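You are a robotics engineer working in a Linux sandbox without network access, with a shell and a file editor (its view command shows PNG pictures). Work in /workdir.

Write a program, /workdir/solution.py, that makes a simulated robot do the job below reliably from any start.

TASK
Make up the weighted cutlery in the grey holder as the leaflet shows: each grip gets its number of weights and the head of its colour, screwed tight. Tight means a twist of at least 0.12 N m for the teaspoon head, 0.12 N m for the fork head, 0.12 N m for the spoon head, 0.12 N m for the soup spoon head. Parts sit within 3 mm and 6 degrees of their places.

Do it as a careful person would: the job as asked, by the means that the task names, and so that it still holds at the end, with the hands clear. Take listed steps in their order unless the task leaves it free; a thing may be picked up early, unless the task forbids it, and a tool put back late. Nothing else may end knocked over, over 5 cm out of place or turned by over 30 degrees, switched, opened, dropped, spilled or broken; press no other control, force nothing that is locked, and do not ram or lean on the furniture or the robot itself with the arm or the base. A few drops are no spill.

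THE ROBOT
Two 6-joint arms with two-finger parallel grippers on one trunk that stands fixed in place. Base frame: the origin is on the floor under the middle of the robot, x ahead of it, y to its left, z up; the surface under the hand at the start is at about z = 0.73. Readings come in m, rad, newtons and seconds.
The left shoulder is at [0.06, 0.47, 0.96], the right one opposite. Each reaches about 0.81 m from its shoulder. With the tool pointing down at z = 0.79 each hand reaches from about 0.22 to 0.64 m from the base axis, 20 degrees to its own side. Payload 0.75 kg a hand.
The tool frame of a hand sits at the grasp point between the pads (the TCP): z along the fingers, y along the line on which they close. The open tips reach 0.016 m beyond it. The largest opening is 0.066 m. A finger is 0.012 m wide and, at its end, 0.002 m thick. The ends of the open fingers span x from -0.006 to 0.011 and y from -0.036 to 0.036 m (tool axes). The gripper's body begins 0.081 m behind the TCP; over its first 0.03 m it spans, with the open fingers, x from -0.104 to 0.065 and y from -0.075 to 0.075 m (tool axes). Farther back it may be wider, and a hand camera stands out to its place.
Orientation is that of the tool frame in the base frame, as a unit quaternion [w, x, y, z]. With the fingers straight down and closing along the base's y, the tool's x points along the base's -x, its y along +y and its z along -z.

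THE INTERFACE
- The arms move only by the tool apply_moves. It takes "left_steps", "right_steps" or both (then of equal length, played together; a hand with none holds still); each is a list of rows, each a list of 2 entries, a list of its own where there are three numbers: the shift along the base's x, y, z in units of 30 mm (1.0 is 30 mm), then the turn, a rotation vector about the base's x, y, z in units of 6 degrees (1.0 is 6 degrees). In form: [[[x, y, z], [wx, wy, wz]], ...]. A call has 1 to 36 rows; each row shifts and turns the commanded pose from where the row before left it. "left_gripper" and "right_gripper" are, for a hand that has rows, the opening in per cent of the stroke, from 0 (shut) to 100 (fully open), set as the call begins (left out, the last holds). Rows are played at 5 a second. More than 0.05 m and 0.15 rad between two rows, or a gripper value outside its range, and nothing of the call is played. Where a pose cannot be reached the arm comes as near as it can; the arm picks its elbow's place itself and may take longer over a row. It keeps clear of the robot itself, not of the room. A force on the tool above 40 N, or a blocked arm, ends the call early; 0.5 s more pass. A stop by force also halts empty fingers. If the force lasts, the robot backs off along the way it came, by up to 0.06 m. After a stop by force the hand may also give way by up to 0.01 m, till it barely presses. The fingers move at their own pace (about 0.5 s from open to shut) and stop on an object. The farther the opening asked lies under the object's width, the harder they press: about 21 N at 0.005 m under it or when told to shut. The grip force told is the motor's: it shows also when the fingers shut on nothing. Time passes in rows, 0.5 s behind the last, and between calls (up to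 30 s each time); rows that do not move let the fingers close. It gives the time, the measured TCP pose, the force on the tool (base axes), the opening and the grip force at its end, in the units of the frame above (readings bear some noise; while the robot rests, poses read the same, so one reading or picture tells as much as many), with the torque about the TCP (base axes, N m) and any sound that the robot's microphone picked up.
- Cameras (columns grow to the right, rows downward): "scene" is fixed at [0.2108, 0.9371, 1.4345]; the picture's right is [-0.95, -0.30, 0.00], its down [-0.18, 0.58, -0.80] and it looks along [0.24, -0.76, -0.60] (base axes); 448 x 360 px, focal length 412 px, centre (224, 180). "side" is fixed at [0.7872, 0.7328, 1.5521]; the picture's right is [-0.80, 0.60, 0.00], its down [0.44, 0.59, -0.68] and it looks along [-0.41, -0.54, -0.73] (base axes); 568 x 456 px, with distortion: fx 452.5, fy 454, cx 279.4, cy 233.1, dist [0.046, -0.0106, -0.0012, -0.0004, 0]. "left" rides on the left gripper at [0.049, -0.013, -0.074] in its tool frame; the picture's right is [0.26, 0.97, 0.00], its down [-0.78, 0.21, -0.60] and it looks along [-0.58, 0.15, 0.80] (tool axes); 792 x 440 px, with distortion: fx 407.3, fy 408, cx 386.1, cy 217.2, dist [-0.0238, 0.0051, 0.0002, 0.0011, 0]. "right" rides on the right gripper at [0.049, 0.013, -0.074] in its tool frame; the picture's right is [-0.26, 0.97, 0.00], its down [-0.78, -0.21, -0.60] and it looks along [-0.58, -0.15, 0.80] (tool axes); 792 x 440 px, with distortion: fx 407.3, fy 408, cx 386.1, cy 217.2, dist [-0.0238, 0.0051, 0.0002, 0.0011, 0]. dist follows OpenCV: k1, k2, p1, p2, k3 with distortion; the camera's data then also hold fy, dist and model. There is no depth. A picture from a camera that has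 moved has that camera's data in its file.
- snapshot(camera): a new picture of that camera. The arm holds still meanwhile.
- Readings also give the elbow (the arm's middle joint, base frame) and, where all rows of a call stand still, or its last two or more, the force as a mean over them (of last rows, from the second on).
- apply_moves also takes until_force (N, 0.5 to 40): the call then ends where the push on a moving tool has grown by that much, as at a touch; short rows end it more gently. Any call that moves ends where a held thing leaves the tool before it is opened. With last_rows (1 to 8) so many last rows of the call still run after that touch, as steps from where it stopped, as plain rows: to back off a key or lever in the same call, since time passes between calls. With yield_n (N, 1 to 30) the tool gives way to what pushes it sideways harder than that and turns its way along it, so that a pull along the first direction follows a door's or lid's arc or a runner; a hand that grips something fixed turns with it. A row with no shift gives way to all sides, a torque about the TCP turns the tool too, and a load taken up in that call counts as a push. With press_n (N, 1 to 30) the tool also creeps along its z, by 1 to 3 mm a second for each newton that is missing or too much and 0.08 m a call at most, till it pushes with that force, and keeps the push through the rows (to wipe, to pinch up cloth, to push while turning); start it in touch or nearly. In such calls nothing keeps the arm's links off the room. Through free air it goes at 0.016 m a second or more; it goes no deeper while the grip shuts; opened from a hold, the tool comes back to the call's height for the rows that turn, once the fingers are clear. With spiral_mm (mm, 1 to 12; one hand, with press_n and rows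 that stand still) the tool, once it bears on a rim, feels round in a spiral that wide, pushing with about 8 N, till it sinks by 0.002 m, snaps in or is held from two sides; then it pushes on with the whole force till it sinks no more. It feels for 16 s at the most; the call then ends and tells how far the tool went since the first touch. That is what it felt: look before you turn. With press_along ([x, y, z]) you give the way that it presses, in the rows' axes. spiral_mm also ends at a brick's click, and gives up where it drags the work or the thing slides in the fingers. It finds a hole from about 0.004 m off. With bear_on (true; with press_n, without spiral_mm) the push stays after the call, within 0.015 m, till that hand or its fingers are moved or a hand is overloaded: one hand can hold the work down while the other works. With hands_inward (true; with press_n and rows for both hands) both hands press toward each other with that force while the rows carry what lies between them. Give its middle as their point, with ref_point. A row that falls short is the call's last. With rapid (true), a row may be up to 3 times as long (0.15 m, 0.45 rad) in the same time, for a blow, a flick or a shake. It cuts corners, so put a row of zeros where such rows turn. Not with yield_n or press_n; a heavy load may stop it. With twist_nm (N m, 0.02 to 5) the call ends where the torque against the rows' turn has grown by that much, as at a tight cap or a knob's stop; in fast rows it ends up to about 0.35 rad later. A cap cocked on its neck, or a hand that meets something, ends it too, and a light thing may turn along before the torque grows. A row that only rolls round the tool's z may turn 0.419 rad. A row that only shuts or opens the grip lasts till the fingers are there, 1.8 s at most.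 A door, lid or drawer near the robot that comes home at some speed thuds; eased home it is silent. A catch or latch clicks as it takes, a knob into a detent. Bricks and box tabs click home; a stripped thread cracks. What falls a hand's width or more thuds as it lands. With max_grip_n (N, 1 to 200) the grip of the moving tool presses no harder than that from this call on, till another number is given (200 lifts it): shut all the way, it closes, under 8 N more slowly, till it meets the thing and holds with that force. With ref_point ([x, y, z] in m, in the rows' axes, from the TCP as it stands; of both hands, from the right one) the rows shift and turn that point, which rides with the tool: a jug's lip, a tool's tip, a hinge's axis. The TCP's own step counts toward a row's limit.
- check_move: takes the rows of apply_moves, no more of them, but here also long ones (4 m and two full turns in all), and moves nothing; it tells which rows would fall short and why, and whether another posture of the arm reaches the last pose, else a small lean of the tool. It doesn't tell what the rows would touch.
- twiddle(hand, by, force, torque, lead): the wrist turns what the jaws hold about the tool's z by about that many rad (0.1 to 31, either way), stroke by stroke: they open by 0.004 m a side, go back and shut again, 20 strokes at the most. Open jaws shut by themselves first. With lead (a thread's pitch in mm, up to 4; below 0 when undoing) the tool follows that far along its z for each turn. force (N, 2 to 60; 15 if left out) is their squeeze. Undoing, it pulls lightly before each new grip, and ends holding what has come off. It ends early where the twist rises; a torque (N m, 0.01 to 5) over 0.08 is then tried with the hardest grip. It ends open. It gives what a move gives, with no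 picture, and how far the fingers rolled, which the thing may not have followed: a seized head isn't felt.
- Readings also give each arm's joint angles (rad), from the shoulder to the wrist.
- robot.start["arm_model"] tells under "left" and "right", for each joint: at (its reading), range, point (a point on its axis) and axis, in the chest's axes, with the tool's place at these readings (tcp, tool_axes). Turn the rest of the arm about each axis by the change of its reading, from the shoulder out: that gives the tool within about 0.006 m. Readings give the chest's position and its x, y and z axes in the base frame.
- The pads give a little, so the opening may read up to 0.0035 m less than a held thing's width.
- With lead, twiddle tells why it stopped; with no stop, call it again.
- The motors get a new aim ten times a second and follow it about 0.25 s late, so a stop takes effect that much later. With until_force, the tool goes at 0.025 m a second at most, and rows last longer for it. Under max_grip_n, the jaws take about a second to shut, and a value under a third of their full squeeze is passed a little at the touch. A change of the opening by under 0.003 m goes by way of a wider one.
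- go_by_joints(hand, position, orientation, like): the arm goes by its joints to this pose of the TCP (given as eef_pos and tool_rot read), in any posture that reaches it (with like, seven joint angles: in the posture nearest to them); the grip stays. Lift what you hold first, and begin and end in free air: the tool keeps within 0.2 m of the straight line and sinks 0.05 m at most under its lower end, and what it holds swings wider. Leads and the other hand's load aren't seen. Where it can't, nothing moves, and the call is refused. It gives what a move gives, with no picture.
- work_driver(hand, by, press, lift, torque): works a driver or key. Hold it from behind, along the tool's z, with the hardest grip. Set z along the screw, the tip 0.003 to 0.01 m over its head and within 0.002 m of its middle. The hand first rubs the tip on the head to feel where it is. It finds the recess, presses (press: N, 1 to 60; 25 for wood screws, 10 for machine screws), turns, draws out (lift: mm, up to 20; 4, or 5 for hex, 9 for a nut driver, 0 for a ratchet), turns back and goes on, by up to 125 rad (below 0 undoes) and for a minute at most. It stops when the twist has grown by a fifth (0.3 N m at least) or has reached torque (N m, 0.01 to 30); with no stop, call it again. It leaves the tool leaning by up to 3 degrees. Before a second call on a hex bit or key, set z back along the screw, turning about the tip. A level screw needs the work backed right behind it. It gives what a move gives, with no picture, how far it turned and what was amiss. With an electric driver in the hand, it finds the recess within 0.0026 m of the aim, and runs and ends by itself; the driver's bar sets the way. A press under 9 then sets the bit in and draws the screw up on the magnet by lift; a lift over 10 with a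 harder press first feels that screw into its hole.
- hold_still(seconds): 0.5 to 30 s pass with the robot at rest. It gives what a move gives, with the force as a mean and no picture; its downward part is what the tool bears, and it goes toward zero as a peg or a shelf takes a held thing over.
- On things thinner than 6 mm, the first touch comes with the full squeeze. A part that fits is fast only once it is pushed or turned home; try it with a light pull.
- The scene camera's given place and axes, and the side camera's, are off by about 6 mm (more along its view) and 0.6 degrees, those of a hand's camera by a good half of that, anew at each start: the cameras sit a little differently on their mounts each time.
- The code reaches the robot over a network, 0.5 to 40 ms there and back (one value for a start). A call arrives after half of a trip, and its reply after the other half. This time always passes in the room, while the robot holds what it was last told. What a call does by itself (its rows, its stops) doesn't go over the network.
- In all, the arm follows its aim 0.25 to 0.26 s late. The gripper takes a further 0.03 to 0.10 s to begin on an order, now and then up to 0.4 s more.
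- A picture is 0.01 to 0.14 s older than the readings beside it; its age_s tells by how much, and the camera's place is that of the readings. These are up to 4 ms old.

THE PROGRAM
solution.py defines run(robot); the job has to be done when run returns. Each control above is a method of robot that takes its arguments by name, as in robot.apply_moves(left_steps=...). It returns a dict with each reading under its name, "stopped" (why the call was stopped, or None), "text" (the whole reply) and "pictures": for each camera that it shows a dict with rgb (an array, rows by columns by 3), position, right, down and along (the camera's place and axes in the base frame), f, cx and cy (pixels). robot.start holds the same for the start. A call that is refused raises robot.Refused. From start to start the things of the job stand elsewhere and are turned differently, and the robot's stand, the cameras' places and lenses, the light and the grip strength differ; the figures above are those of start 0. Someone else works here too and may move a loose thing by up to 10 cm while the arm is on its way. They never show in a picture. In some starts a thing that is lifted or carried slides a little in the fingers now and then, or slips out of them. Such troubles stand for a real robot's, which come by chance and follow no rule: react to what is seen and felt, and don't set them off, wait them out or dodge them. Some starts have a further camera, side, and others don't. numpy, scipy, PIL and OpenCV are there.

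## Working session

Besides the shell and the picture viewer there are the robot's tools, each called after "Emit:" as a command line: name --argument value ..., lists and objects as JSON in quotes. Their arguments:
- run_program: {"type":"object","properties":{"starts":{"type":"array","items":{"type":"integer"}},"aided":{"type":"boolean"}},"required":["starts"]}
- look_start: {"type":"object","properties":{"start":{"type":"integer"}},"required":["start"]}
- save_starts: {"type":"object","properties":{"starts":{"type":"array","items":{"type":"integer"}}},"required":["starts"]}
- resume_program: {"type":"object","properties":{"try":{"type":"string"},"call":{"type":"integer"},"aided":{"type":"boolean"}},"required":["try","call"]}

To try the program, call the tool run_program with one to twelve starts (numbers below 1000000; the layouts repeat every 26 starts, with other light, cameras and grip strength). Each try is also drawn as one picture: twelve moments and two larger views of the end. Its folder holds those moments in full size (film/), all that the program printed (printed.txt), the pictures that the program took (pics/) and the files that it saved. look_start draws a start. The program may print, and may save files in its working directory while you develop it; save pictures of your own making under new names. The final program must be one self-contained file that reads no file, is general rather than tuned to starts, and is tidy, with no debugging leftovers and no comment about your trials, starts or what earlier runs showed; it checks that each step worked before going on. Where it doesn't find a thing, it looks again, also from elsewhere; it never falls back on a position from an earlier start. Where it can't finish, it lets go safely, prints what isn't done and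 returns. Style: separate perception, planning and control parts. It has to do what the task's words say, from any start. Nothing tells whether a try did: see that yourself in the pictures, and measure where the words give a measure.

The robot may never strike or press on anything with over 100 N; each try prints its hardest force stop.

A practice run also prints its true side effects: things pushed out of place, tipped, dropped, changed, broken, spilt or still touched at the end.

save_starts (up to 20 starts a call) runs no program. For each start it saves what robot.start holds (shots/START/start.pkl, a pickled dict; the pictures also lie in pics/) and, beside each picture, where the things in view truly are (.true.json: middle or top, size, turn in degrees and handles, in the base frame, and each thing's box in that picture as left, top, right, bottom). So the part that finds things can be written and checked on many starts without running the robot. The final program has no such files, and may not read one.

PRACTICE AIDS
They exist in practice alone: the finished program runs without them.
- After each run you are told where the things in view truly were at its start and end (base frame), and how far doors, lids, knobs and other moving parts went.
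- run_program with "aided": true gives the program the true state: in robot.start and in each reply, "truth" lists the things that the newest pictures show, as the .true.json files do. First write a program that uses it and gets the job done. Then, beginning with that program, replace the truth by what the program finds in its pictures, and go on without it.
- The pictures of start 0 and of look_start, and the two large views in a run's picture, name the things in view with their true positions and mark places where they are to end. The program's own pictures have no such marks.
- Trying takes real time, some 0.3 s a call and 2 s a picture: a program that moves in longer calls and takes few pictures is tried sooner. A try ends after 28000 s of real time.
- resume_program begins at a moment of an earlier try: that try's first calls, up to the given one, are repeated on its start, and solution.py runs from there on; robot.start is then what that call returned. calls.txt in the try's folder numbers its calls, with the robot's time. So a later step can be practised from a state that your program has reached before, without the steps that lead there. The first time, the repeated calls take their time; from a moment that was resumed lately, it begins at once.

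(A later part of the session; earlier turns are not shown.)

```bash
cd /workdir && wc -l src/*.py && cat src/g_job.py
```

```text
   154 src/a_common.py
   144 src/b_kinematics.py
   330 src/c_vision.py
   521 src/d_world.py
   607 src/e_planning.py
   183 src/f_control.py
   327 src/g_job.py
   176 src/h_run.py
  2442 total
# ======================================================================================
# The job: moving about and looking
# ======================================================================================

class Workshop:
    """The two hands, and what they know of the table."""

    def __init__(self, robot):
        self.arms = [Arm(name, robot.start) for name in HANDS]
        self.hands = {arm: Hand(robot, arm) for arm in self.arms}
        self.world = World({arm.hand: arm for arm in self.arms})
        self.lookouts = {arm: Lookout(arm) for arm in self.arms}
        self.samples = {arm: View(arm, robot.start, robot.start["pictures"][arm.hand]) for arm in self.arms}

    @property
    def room(self):
        return Room.of(self.world)

    def travel(self, hand, goal, opening=None):
        """Goes to a posture by a clear way; the fingers take their new opening once the hand has risen."""
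        figures = [Figure(hand.arm, width, hand.load, hand.held) for width in (hand.width, opening or hand.width)]
        legs = route(hand.arm, self.room, figures, hand.joints, goal) if np.isfinite(goal).all() else None
        if legs is None:
            raise Setback("there is no clear way")
        rests = (0, 0, 2) if len(legs[2]) > 1 else (0, 2, 0)
        for leg, rest, order in zip(legs, rests, (None, opening, None)):
            if len(leg) > 1 and not hand.follow(leg, 0.8 if hand.load else 1.0, rest, opening=order):
                raise Setback("the arm was stopped on its way", hand.tool[:3, 3])

    def park(self, hand):
        if np.abs(hand.joints - parking(hand.arm)).max() > 0.2:
            self.travel(hand, parking(hand.arm))

    def take(self, arm):
        """Parks the other hand and gives that of this arm."""
        for hand in self.hands.values():
            if hand.arm is not arm:
                self.park(hand)
        return self.hands[arm]

    def look_over(self, arm, points, count, fading=0.35):
        """Pictures from above that together show the points best."""
        hand, need, views = self.take(arm), np.ones(len(points)), []
        for _ in range(count):
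            posture, shown = self.lookouts[arm].choose(self.room, self.samples[arm], hand.joints, points, need)
            need *= fading ** shown
            self.travel(hand, posture, OPEN)
            views.append(hand.look())
        return views

    def half_table(self, arm):
        table = grid(*[np.arange(low + 0.05, high - 0.05, 0.03) for low, high in TABLE_AREA.T], [TABLE_Z])
        return table[table[:, 1] * np.sign(arm.shoulder[1]) > -0.12]

    def survey(self):
        """Calibrates both arms and their cameras, and finds the things."""
        world, views = self.world, []
        for arm in self.arms:
            views += self.look_over(arm, self.half_table(arm), 6)
            fit_mount(arm, views[-6:])
        world.place_cameras(views)
        world.calibrate(views)
        for arm in self.arms[::-1]:
            points = surface(world.holder)[::12] if world.holder else self.half_table(arm)
            views += self.look_over(arm, points, 2, 1.0)
        if not world.calibrate(views):
            raise Setback("the holder is not to be seen")
        world.leaflet = find_leaflet(views)
        world.take_stock(views)

    def look_around(self, spot, radius=0.12):
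        """Looks at a part of the table anew; gives the known things that were seen."""
        points = grid(*[np.linspace(-radius, radius, 7) + middle for middle in spot[:2]], [TABLE_Z])
        arm = min(self.arms, key=lambda arm: np.linalg.norm(arm.shoulder - spot))
        return self.world.update(self.look_over(arm, points, 3, 0.6))[0]

    def look_everywhere(self):
        self.world.update([view for arm in self.arms for view in self.look_over(arm, self.half_table(arm), 5)])

    def find_bore(self, grip):
        """Looks into the ends of a lying grip and turns its record bore up; says whether that became clear."""
        world, evidence = self.world, 0.0
        for side, arm, tool in end_views(self.arms, self.room, grip):
            hand = self.take(arm)
            self.travel(hand, arm.joints_for(tool), OPEN)
            view = hand.look()
            world.update([view])
            hollow = world.hollowness(view, grip)
            evidence += 0.0 if hollow is None else side * (hollow - 0.11)
        if abs(evidence) < 0.04 or grip not in world.things:
            return grip not in world.things
        turned = Thing("grip", grip.colour, grip.frames()[int(evidence < 0)], grip.spread)
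        turned.end_known = True
        world.replace(grip, turned)
        return True


# ======================================================================================
# The job: handling a part
# ======================================================================================

TWIST, FIRST_DIP = 0.15, 8 * MM


class Handler(Workshop):
    """The steps of taking a part and putting it somewhere. Each checks itself and raises a Setback."""

    lost = None

    def pick_up(self, pick):
        """Takes a part and lifts it a little; gives the hand."""
        thing, grasp, world = pick.thing, pick.grasp, self.world
        hand, planned = self.take(pick.arm), inverse(thing.pose) @ pick.tool
        viewpoint = vantage(self.room, pick)
        self.travel(hand, pick.arm.joints_for(viewpoint), grasp.opening)
        view = hand.look()
        planned_for, thing = thing.pose, world.measure(view, thing)
        if thing is None:
            world.replace(pick.thing, None)
            raise Setback(f"the {pick.thing} is not where it was", pick.thing.middle)
        _, new = world.update([view])
        if new or thing.distance_to(planned_for) > LEAST_SHIFT:
            raise Setback(f"things have shifted by the {thing}")
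        tool = view.local(thing.pose) @ planned
        if not np.allclose(viewpoint, shifted(pick.tool, pick.way_out)):
            self.travel(hand, pick.arm.joints_for(shifted(tool, pick.way_out)))
        hand.straight(shifted(tool, EZ * 3 * MM))
        note("arrive", difference(hand.tool, tool) * U)
        hand.home_in(tool, 1.3 * MM)
        held = inverse(hand.tool) @ tool @ pick.held
        held[1, 3] -= carried(held, EZ * grasp.height)[1]
        hand.shut()
        note("pick", thing, difference(hand.tool, tool) * U, "width", hand.width)
        if not hand.grips(grasp):
            hand.open(grasp.opening)
            hand.straight(shifted(hand.tool, pick.way_out))
            raise Setback(f"the {thing} was not gripped", thing.middle)
        world.replace(thing, None)
        hand.load, hand.grasp, hand.held = thing, grasp, held
        hand.straight(shifted(hand.tool, EZ * LIFT), rest=2)
        self.check_hold(hand)
        return hand

    def check_hold(self, hand):
        """Looks how the part sits in the fingers; gives the view."""
        if not hand.laden:
            raise Setback(f"the {hand.load} has slipped", hand.tool[:3, 3])
        view = hand.look()
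        seen = self.world.held_pose(view, hand.load, hand.held) if holds_body(hand.load, hand.grasp) else None
        note("held", None if seen is None else difference(seen, hand.held) * U)
        hand.held = hand.held if seen is None else seen
        return view

    def aim(self, hand, place):
        """Brings the held part over its place and looks; gives the pose that the part is to have."""
        thing, world = hand.load, self.world
        for _ in range(3):
            tools, scores = place.choices(hand.arm, self.room, thing, hand.grasp, hand.held)
            if not np.isfinite(scores.max()):
                raise Setback(f"the {thing} can't be brought to its place as it is held")
            goal, before = tools[scores.argmax()], hand.held
            self.travel(hand, hand.arm.joints_for(shifted(goal, EZ * place.hover)))
            view = self.check_hold(hand)
            carried_part = [Thing(thing.kind, thing.colour, hand.tool @ hand.held)]
            world.update([view], carried_part)
            target = place.pose
            if place.anchor and place.anchor.kind == "grip":
                seen = world.present_pose(view, place.anchor, freedom(1.2, 2, 1, 0.3), carried_part)
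                note("anchor", None if seen is None else difference(seen @ place.offset, target) * U, view.jitter * U)
                target = target if seen is None else shifted(target, difference(seen @ place.offset, target)[3:])
            if np.linalg.norm(difference(hand.held, before) * [0.1, 0.1, 0.1, 1, 1, 1]) < 7 * MM:
                spin = heading((inverse(place.pose) @ goal @ before)[:3, 0])
                return view.local(target @ pose(about(EZ, spin)))
        raise Setback(f"the {thing} keeps sliding in the fingers")

    def lower(self, hand, target, depth):
        """Lines the held part up just over an opening and lowers it; says whether it went all the way.

        A part that rests on the rim is not pushed, since it would swivel between the pads.
        """
        goal, foot = target @ inverse(hand.held), hand.held[:3, 3]
        protruding = carried(goal, np.concatenate(finger_bodies(hand.width)))[:, 2].min() - target[2, 3]
        mouth, inside = target[:3, 3] + EZ * depth, min(depth, np.clip(protruding - 1.5 * MM, 2.5 * MM, FIRST_DIP))
        hand.straight(shifted(goal, EZ * (depth + 7 * MM)))
        note("arrive", difference(hand.tool, goal) * U)
        miss = hand.line_up(foot, mouth, 0.7 * MM if depth else 3 * MM)
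        short = hand.dip(foot, mouth[2] - inside, 1 * MM, tries=1)
        if depth and short > inside - 0.5 * MM:
            note("RIM", miss / MM, short / MM, inside / MM, (carried(hand.tool, foot) - mouth) / MM)
            return False
        short = hand.dip(foot, mouth[2] - inside, 1 * MM, tries=2)
        note("in", miss / MM, short / MM, inside / MM, (carried(hand.tool, foot) - mouth) / MM, difference(hand.tool, goal)[:3] / DEG, hand.reading[hand.name + "_force"])
        if depth > FIRST_DIP and short < 3.5 * MM:
            hand.straight(goal, pace=0.25)
            short = hand.dip(foot, target[2, 3], 1 * MM)
            note("down", difference(hand.tool, goal) * U, hand.reading[hand.name + "_force"])
        return short < 3.5 * MM or not depth

    def let_go(self, hand, place):
        """Starts the thread if there is one, opens the fingers and backs away; gives the part's pose."""
        if place.turn:
            hand.trace(arc(shifted(hand.tool, -EZ * 4 * MM), carried(hand.tool, hand.held[:3, 3]), -place.turn), 0.5)
        if not hand.laden:
            raise Setback(f"the {hand.load} has slipped", hand.tool[:3, 3])
        left_at, hand.load = hand.tool @ hand.held, None
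        hand.open(hand.grasp.opening)
        note("open", hand.reading["text"].split("heard")[1:])
        hand.trace(line(hand.tool, backed(hand.tool, RETREAT), 0.005), 0.5, 2)
        return left_at

    def put_down(self, hand, place):
        """Leaves the held part at a place; gives the pose at which it was left.

        Distance is what the camera tells least well, so a part that catches on a rim is tried nearer and farther.
        """
        for farther in np.array([0, -1.5, 1.5, 0]) * MM:
            target = self.aim(hand, place)
            sight = unit((target - hand.tool @ hand.arm.camera_mount())[:3, 3] * [1, 1, 0])
            if self.lower(hand, shifted(target, farther * sight), place.depth):
                return self.let_go(hand, place)
            hand.straight(shifted(hand.tool, EZ * (place.depth + 8 * MM)))
        raise Setback(f"the {hand.load} does not go in")

    def confirm(self, hand, thing):
        """Makes sure that a part that has been let go is where it should be."""
        world = self.world
        world.things.append(thing)
        seen = thing in world.update([hand.look()])[0] or thing in self.look_around(thing.middle, 0.05)
        off = difference(thing.pose, thing.guess)
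        note("confirm", thing, seen, off * U)
        if not seen or thing.seated and (np.linalg.norm(off[:2]) > 5 * DEG or np.linalg.norm(off[3:]) > 5 * MM):
            world.replace(thing, None)
            raise Setback(f"the {thing} is not where it was left", thing.middle)

    def set_aside(self, hand, place, drop=0.0):
        """Leaves the held part on the table, letting go of it that far above."""
        thing = hand.load
        left_at = self.put_down(hand, Place(None, shifted(place.pose, EZ * drop)))
        resting = nudged(place.pose, difference(left_at, place.pose) * [0, 0, 1, 1, 1, 0])
        part = Thing(thing.kind, thing.colour, resting)
        part.end_known = thing.end_known
        self.confirm(hand, part)

    def free_hands(self):
        """Sets down what a hand still holds, from a little higher if need be, and notes where a part was lost."""
        for hand in self.hands.values():
            thing = hand.load
            if hand.laden:
                for drop, place in itertools.product((0, 4 * MM, 10 * MM), free_places(self.room, thing)):
                    raised = Place(None, shifted(place.pose, EZ * drop))
                    if np.isfinite(raised.choices(hand.arm, self.room, thing, hand.grasp, hand.held)[1].max()):
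                        return self.set_aside(hand, place, drop)
                raise Setback(f"there is no place for the {thing}")
            if thing:
                hand.load, self.lost = None, Thing(thing.kind, thing.colour, hand.tool @ hand.held)

    def recover(self, setback):
        """After a setback: frees the hands and looks at the places where things may have changed."""
        spots = []
        for _ in range(4):
            note("SETBACK", setback, setback.near)
            spots += [] if setback.near is None else [setback.near]
            try:
                self.free_hands()
                while spots:
                    self.look_around(spots.pop())
                return
            except Setback as further:
                setback = further
        raise setback

    def turn_home(self, hand, strokes, head, gap):
        """Turns a head stroke by stroke from the gap that it has; says whether it came up tight."""
        def tool(azimuth):
            return shifted(head @ tool_on_part(strokes.grasp, azimuth), -EZ * min(sunk, gap))

        sunk, stops, span = 0.0, 0, strokes.first - strokes.last
        middle = azimuth = (strokes.first + strokes.last) / 2
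        hand.straight(tool(middle), rest=0)
        while stops < 2 and sunk < gap + 1.5 * THREAD_PITCH:
            hand.trace(shifted(tool(np.linspace(azimuth, strokes.first, 30)), EZ * 2 * MM), 1.0, 2)
            hand.home_in(tool(strokes.first), 2.5 * MM)
            hand.shut()
            before = hand.tool
            note("  shut", hand.width, difference(hand.tool, tool(strokes.first)) * U)
            if not hand.grips(strokes.grasp):
                hand.open(strokes.grasp.opening)
                hand.straight(backed(hand.tool))
                raise Setback("the collar was not gripped", head[:3, 3])
            done = hand.trace(tool(np.linspace(strokes.first, strokes.last, 30)), 0.8, 1, twist_nm=TWIST)
            turn = -difference(hand.tool, before)[2]
            r = hand.reading
            note("  stroke", round(turn / DEG), "of", round(span / DEG), "sunk", sunk / MM, difference(hand.tool, tool(strokes.first - turn)) * U, r[hand.name + "_force"], r[hand.name + "_torque"], r["text"].split("heard")[1:])
            stops = 0 if done else stops + 1 if turn < 35 * DEG else 1
            sunk += THREAD_PITCH * turn / (2 * np.pi)
            azimuth = strokes.first - turn
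            hand.open(strokes.grasp.opening)
        hand.trace(tool(np.linspace(azimuth, middle, 30)), 1.0, 0)
        hand.straight(backed(tool(middle)), rest=2)
        return stops == 2

    def screw(self, grip, head):
        """Screws a head that stands on its grip home; says whether it is tight.

        It is, if the gap is closed and the twist has stopped the hand, or the pads have slid round it.
        """
        world, tight = self.world, False
        strokes = plan_strokes(self.arms, self.room.without(head), grip)
        if strokes is None:
            raise Setback(f"there is no room to turn the {head}")
        note("strokes", strokes.arm.hand, strokes.grasp.lean / DEG, strokes.first / DEG, strokes.last / DEG)
        hand = self.take(strokes.arm)
        entry = backed(head_on(grip, THREAD_LENGTH).pose @ tool_on_part(strokes.grasp, (strokes.first + strokes.last) / 2))
        self.travel(hand, hand.arm.joints_for(entry), strokes.grasp.opening)
        for rounds_left in (3, 2, 1, 0):
            view = hand.look()
            world.replace(head, None)
            world.update([view], [head])
            head, gap = world.head_gap(view, grip)
            world.things.append(head)
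            note("gap", None if gap is None else gap / MM, tight)
            if gap is None:
                raise Setback(f"the {head} can't be made out")
            closed = gap < 2.2 * MM
            if tight and closed or not rounds_left:
                return tight and closed
            tight = self.turn_home(hand, strokes, view.local(head.pose), max(gap, 0.0)) or closed
```

```bash
cd /workdir && cat src/f_control.py src/h_run.py
```

```text
# ======================================================================================
# Control
# ======================================================================================

class Setback(Exception):
    """A step did not go as planned; near tells where things may have changed."""

    def __init__(self, reason, near=None):
        super().__init__(reason)
        self.near = near


class Hand:
    """Moves one arm along paths of joint readings, and keeps track of what it holds.

    Each joint sags under its load and trails its command by a band of friction, so the command leads
    by both. The elbow sticks and jumps, so the last millimetres are left to the wrist and shoulder.
    """

    ROW_SHIFT, ROW_TURN, ROW_LIMITS = 0.03, 6 * DEG, (0.145, 0.048)
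    BAND = np.array([3.0, 2.1, 3.1, 3.0, 2.5, 3.0]) * 1e-3
    BAND_PER_LOAD = np.array([0, 1.8, 1.3, 0, 0, 0]) * 1e-3
    SAG_PER_LOAD = np.array([0, 2.9, 2.7, 0, 0, 0]) * 1e-3

    def __init__(self, robot, arm):
        self.robot, self.arm, self.name = robot, arm, arm.hand
        self.reading = robot.start
        self.aim, self.way = self.joints, np.zeros(6)
        self.command = self.command_for(self.aim, self.way)
        self.load = self.grasp = self.held = None
        self.views = deque()

    @property
    def joints(self):
        """The joint angles that give the pose as it is read, which is finer than their own reading."""
        fine = self.arm.backward(pose_read(self.reading, self.name))
        coarse = joints_read(self.reading, self.name)
        return fine if np.abs(fine - coarse).max() < 0.05 else coarse

    @property
    def tool(self):
        return self.arm.true_pose(self.joints)

    @property
    def width(self):
        return self.reading[self.name + "_grip_width"]

    @property
    def laden(self):
        """Whether the part that was taken is still between the fingers."""
        return self.load is not None and self.width > self.grasp.widths[0] / 2

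    def grips(self, grasp):
        return grasp.widths[0] < self.width < grasp.widths[1]

    def command_for(self, joints, way):
        """The pose to command for a posture that each joint reaches going its way: -1, 0 or 1."""
        loads = np.zeros_like(joints)
        loads[..., [1, 2, 4]] = self.arm.loads(joints)
        return self.arm.forward(joints + way * (self.BAND + self.BAND_PER_LOAD * np.abs(loads))
                                - self.SAG_PER_LOAD * loads)

    def send(self, poses, opening=None, **options):
        """Plays commanded poses as rows; says whether they all ran."""
        if opening is not None:
            options[self.name + "_gripper"] = float(np.clip(100 * opening / OPEN, 0, 100))
        twists = difference(poses, np.r_[self.command[None], poses[:-1]])
        pieces = (np.linalg.norm(twists.reshape(-1, 2, 3), axis=2) // self.ROW_LIMITS).max(1).astype(int) + 1
        rows = [[(twist[3:] / self.ROW_SHIFT).tolist(), (twist[:3] / self.ROW_TURN).tolist()]
                for twist in np.repeat(twists / pieces[:, None], pieces, 0)]
        self.command = poses[-1]
        for first in range(0, len(rows), 36):
            self.reading = self.robot.apply_moves(**{self.name + "_steps": rows[first:first + 36]}, **options)
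            if self.reading["stopped"] or "out of reach" in self.reading["text"]:
                note("STOP", self.reading["stopped"] or "out of reach")
                self.take_over()
                return False
        return True

    def take_over(self):
        """After a stop the robot's commanded pose is unknown: sets it anew, to hold the arm where it is."""
        self.aim, self.way = self.joints, np.zeros(6)
        self.command = self.command_for(self.aim, self.way)
        try:
            self.reading = self.robot.go_by_joints(
                hand=self.name, position=self.command[:3, 3].tolist(), like=self.reading[self.name + "_joint angles"],
                orientation=np.roll(Rotation.from_matrix(self.command[:3, :3]).as_quat(), 1).tolist())
        except self.robot.Refused as e:
            note("REFUSED", e)
            self.command = pose_read(self.reading, self.name)

    def play(self, aims, rest, **options):
        """Aims at postures row by row, then rests for some rows; says whether they all ran."""
        ways = []
        for aim in aims:
            self.way = np.where(np.abs(aim - self.aim) > 0.0005, np.sign(aim - self.aim), self.way)
            self.aim = aim
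            ways.append(self.way)
        poses = self.command_for(aims, np.array(ways))
        return self.send(np.r_[poses, poses[[-1] * rest]], **options)

    def follow(self, path, pace=1.0, rest=0, **options):
        """Goes along a path that begins where the arm is; at pace 1 a row is 40 mm or 7.5 degrees."""
        self.aim = self.joints
        path = np.r_[self.aim[None], path[1:]]
        tools = self.arm.forward(path)
        steps = np.linalg.norm(difference(tools[1:], tools[:-1]).reshape(-1, 2, 3), axis=2)
        run = np.r_[0, np.cumsum((steps / [7.5 * DEG, 0.04]).max(1))] / pace + 1e-9
        count = int(np.ceil(run[-1])) + 2 * (run[-1] > 1.5)
        speeds = np.minimum(np.minimum(np.arange(count), np.arange(count)[::-1]) + 1, 3)
        at = run[-1] * np.cumsum(speeds) / speeds.sum()
        return self.play(np.transpose([np.interp(at, run, angles) for angles in path.T]), rest, **options)

    def trace(self, tools, pace, rest=3, **options):
        """Goes through true poses of the tool; says whether it got to the end."""
        path = self.arm.joints_for(tools)
        if not np.isfinite(path[1:]).all():
            raise Setback("a pose is out of reach")
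        return self.follow(path, pace, rest, **options)

    def straight(self, tool, pace=0.5, rest=3):
        if not self.trace(line(self.tool, tool, 0.005), pace, rest):
            raise Setback("the hand was stopped", self.tool[:3, 3])

    def adjust(self, change, rows=1):
        """Moves some joints on by a little and leaves the others' commands as they are."""
        if not self.play(self.aim + np.outer(np.linspace(0, 1, rows + 1)[1:], change), 3):
            raise Setback("the hand was stopped", self.tool[:3, 3])

    def levers(self, tip):
        """Where a point of the tool is, and how it moves with each joint."""
        points, axes, _ = self.arm.chain(self.joints)
        place = carried(self.tool, tip)
        return place, np.cross(axes, place - points).T

    def line_up(self, tip, target, tolerance, tries=5):
        """Bends the wrist until the shoulder alone would lower a point of the tool onto a target.

        Gives by how much it would still miss.
        """
        for attempt in range(tries + 1):
            place, levers = self.levers(tip)
            error = target - place
            miss = np.linalg.norm(error - levers[:, 1] * error[2] / levers[2, 1])
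            used = [1, 3 if np.sin(self.joints[4]) > 0.4 else 0, 4]
            change = np.zeros(6)
            change[used] = np.linalg.lstsq(levers[:, used], error, rcond=0.03)[0]
            change[1] = 0.0
            change = np.where(np.abs(change) < 0.0015, 0.0, np.clip(0.85 * change, -0.04, 0.04))
            if miss < tolerance or attempt == tries or not change.any():
                return miss
            self.adjust(change)

    def dip(self, tip, level, press=0.0, overshoot=np.inf, tries=3):
        """Lowers a point of the tool to a level by the shoulder alone; gives by how much it stays above."""
        for attempt in range(tries + 1):
            place, levers = self.levers(tip)
            short = place[2] - level
            if -overshoot < short < 1.2 * MM or attempt == tries or attempt and short > 6 * MM:
                return short
            self.adjust(np.eye(6)[1] * (short + press) / -levers[2, 1], 2)

    def home_in(self, tool, tolerance):
        """Brings the pads from nearby onto a pose."""
        pads = np.array([PAD_X, 0, 8 * MM])
        target = carried(tool, pads)
        for allowed in (tolerance, 2 * tolerance):
            self.line_up(pads, target, allowed, 2)
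            self.dip(pads, target[2], overshoot=2 * MM, tries=2)

    def shut(self):
        self.send(np.array([self.command] * 4), 0.0)

    def open(self, opening):
        self.send(np.array([self.command] * 3), opening)

    def look(self):
        picture = self.robot.snapshot(camera=self.name)
        self.reading = {**self.reading, **picture}
        self.views.append(View(self.arm, self.reading, picture["pictures"][self.name]))
        if len(self.views) > 10:
            self.views.popleft().drop_picture()
        return self.views[-1]
# ======================================================================================
# The job: its steps in the leaflet's order
# ======================================================================================

class Job(Handler):
    """Grips, then weights, then heads; each step is tried again after a setback."""

    def __init__(self, robot):
        super().__init__(robot)
        self.grips = {}
        self.weights = dict.fromkeys(RECIPE, 0)
        self.heads = {}
        self.tight = set()
        self.given_up = 0
        self.first_colours = []

    def missing(self):
        """How many of the parts that are still needed are not known."""
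        known = [t for t in self.world.things if t.kind in ("grip", "head")]
        needed = sum(RECIPE.values()) - sum(self.weights.values())
        return 2 * len(RECIPE) - len(known) + max(needed - len(self.world.loose("weight")), 0)

    def complete_stock(self):
        """Looks for parts that have gone out of sight, before the hands work among them.

        A weight that was lost over a grip and is nowhere to be seen has gone down its bore.
        """
        for _ in range(3):
            if self.missing() <= self.given_up:
                break
            note("MISSING", self.missing(), [str(t) for t in self.world.things if t.kind != "weight"], len(self.world.loose("weight")))
            self.look_everywhere()
        if self.lost and self.lost.kind == "weight" and self.missing() > self.given_up:
            for colour, grip in self.grips.items():
                self.weights[colour] += int(np.linalg.norm((grip.middle - self.lost.middle)[:2]) < 25 * MM)
        self.given_up, self.lost = self.missing(), None

    def persist(self, step, *arguments):
        """Repeats a step until it says that it is done."""
        failures = 0
        for _ in range(16):
            try:
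                self.complete_stock()
                if step(*arguments):
                    return
            except Setback as setback:
                failures += 1
                if failures > 8:
                    raise
                self.recover(setback)
        raise Setback("a step does not come to an end")

    def carry_out(self, pick, place):
        """Makes a planned move; gives the hand if the part has not merely been set aside."""
        note("PLAN", pick.thing, pick.thing.pose[:2, 3], pick.arm.hand, "lean", round(np.arccos(np.clip(-pick.tool[2, 2], -1, 1)) / DEG), "direct" if place.anchor else place.pose[:2, 3])
        hand = self.pick_up(pick)
        if place.anchor is None:
            self.set_aside(hand, place)
            return None
        self.put_down(hand, place)
        return hand

    def plan(self, errands, name):
        """The next move for one of some (part, place) pairs."""
        if not errands:
            self.given_up = 0
            raise Setback(f"{name} is not to be found")
        move = Mover(self.world).towards(errands)
        if move is None:
            raise Setback(f"there is no way to bring {name}", errands[0][0].middle)
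        return move

    def clear_the_way(self):
        """Moves one part that would be walled in later, but for one grip, which is to go in first."""
        mover = Mover(self.world)
        parts = mover.walled_in()
        self.first_colours = [part.colour for part in parts if part.kind == "grip"][:1]
        move = mover.clearing([part for part in parts if part.kind != "grip" or part.colour not in self.first_colours])
        if move:
            self.carry_out(*move)
        return move is None

    def make_out(self, grip):
        """Finds the bore of a lying grip, or else lays the grip where that is easier."""
        if not self.find_bore(grip):
            move = Mover(self.world).into_view(grip)
            if move is None:
                raise Setback(f"the bore of the {grip} is not to be seen", grip.middle)
            self.carry_out(*move)

    def seat_grip(self):
        for grip in self.world.loose("grip"):
            if not grip.end_known:
                self.make_out(grip)
                return False
        waiting = [colour for colour in RECIPE if colour not in self.grips]
        due = [colour for colour in self.first_colours if colour in waiting] or waiting
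        pick, place = self.plan([(grip, Place.socket(self.world.holder, colour))
                                 for colour in due for grip in self.world.loose("grip", colour)], "a grip")
        hand = self.carry_out(pick, place)
        if hand:
            grip = Thing("grip", pick.thing.colour, place.pose, freedom(1.5, 3, 1, 0.5))
            grip.seated = True
            self.confirm(hand, grip)
            self.grips[grip.colour] = grip
        return hand is not None

    def add_weight(self, colour):
        if self.weights[colour] >= RECIPE[colour]:
            return True
        weights = sorted(self.world.loose("weight"), key=lambda weight: -weight.pose[1, 3])
        place = Place.bore(self.grips[colour], "weight")
        hand = self.carry_out(*self.plan([(weight, place) for weight in weights], "a weight"))
        if hand:
            view, stuck = hand.look(), Thing("weight", "brass", place.pose, freedom(15, 0.1, 3, 5))
            self.world.update([view], [stuck])
            if self.world.shows(view, stuck):
                self.world.things.append(stuck)
                raise Setback("the weight has not dropped down the bore")
            self.weights[colour] += 1
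        return hand is not None

    def fit_head(self, grip):
        colour = grip.colour
        if colour not in self.heads:
            errands = [(head, Place.bore(grip, "head")) for head in self.world.loose("head", colour)]
            hand = self.carry_out(*self.plan(errands, f"the {colour} head"))
            if hand is None:
                return False
            head = head_on(grip, THREAD_LENGTH)
            self.confirm(hand, head)
            self.heads[colour] = head
            checkpoint(self, "on_" + colour)
        if self.screw(grip, next(t for t in self.world.things if t.kind == "head" and t.colour == colour)):
            self.tight.add(colour)
        return True

    def work(self):
        if self.world.holder is None:
            self.survey()
            checkpoint(self, "survey")
        if not self.grips:
            self.persist(self.clear_the_way)
        while len(self.grips) < len(RECIPE):
            self.persist(self.seat_grip)
            checkpoint(self, f"grip{len(self.grips)}")
        for colour, count in RECIPE.items():
            while self.weights[colour] < count:
                self.persist(self.add_weight, colour)
                checkpoint(self, f"weight_{colour}{self.weights[colour]}")
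        room = self.room.without(*self.world.loose("head"))
        for grip in head_order(self.arms, room, [grip for grip in self.grips.values() if grip.colour not in self.tight]):
            self.persist(self.fit_head, grip)
            checkpoint(self, "head_" + grip.colour)

    def withdraw(self):
        """Lets go of anything held and takes both hands clear."""
        self.free_hands()
        for hand in self.hands.values():
            self.park(hand)

    def left_undone(self):
        return ([f"the {colour} grip is not seated" for colour in RECIPE if colour not in self.grips]
                + [f"the {colour} grip has {self.weights[colour]} of {count} weights"
                   for colour, count in RECIPE.items() if self.weights[colour] != count]
                + [f"the {colour} head is not screwed tight" for colour in RECIPE if colour not in self.tight])


def finish(job, robot):
    for stage in (job.work, job.withdraw):
        try:
            stage()
        except (Setback, robot.Refused) as reason:
            print("Stopped:", reason)
    undone = job.left_undone()
    print("Not done: " + "; ".join(undone) if undone else "Done.")
```

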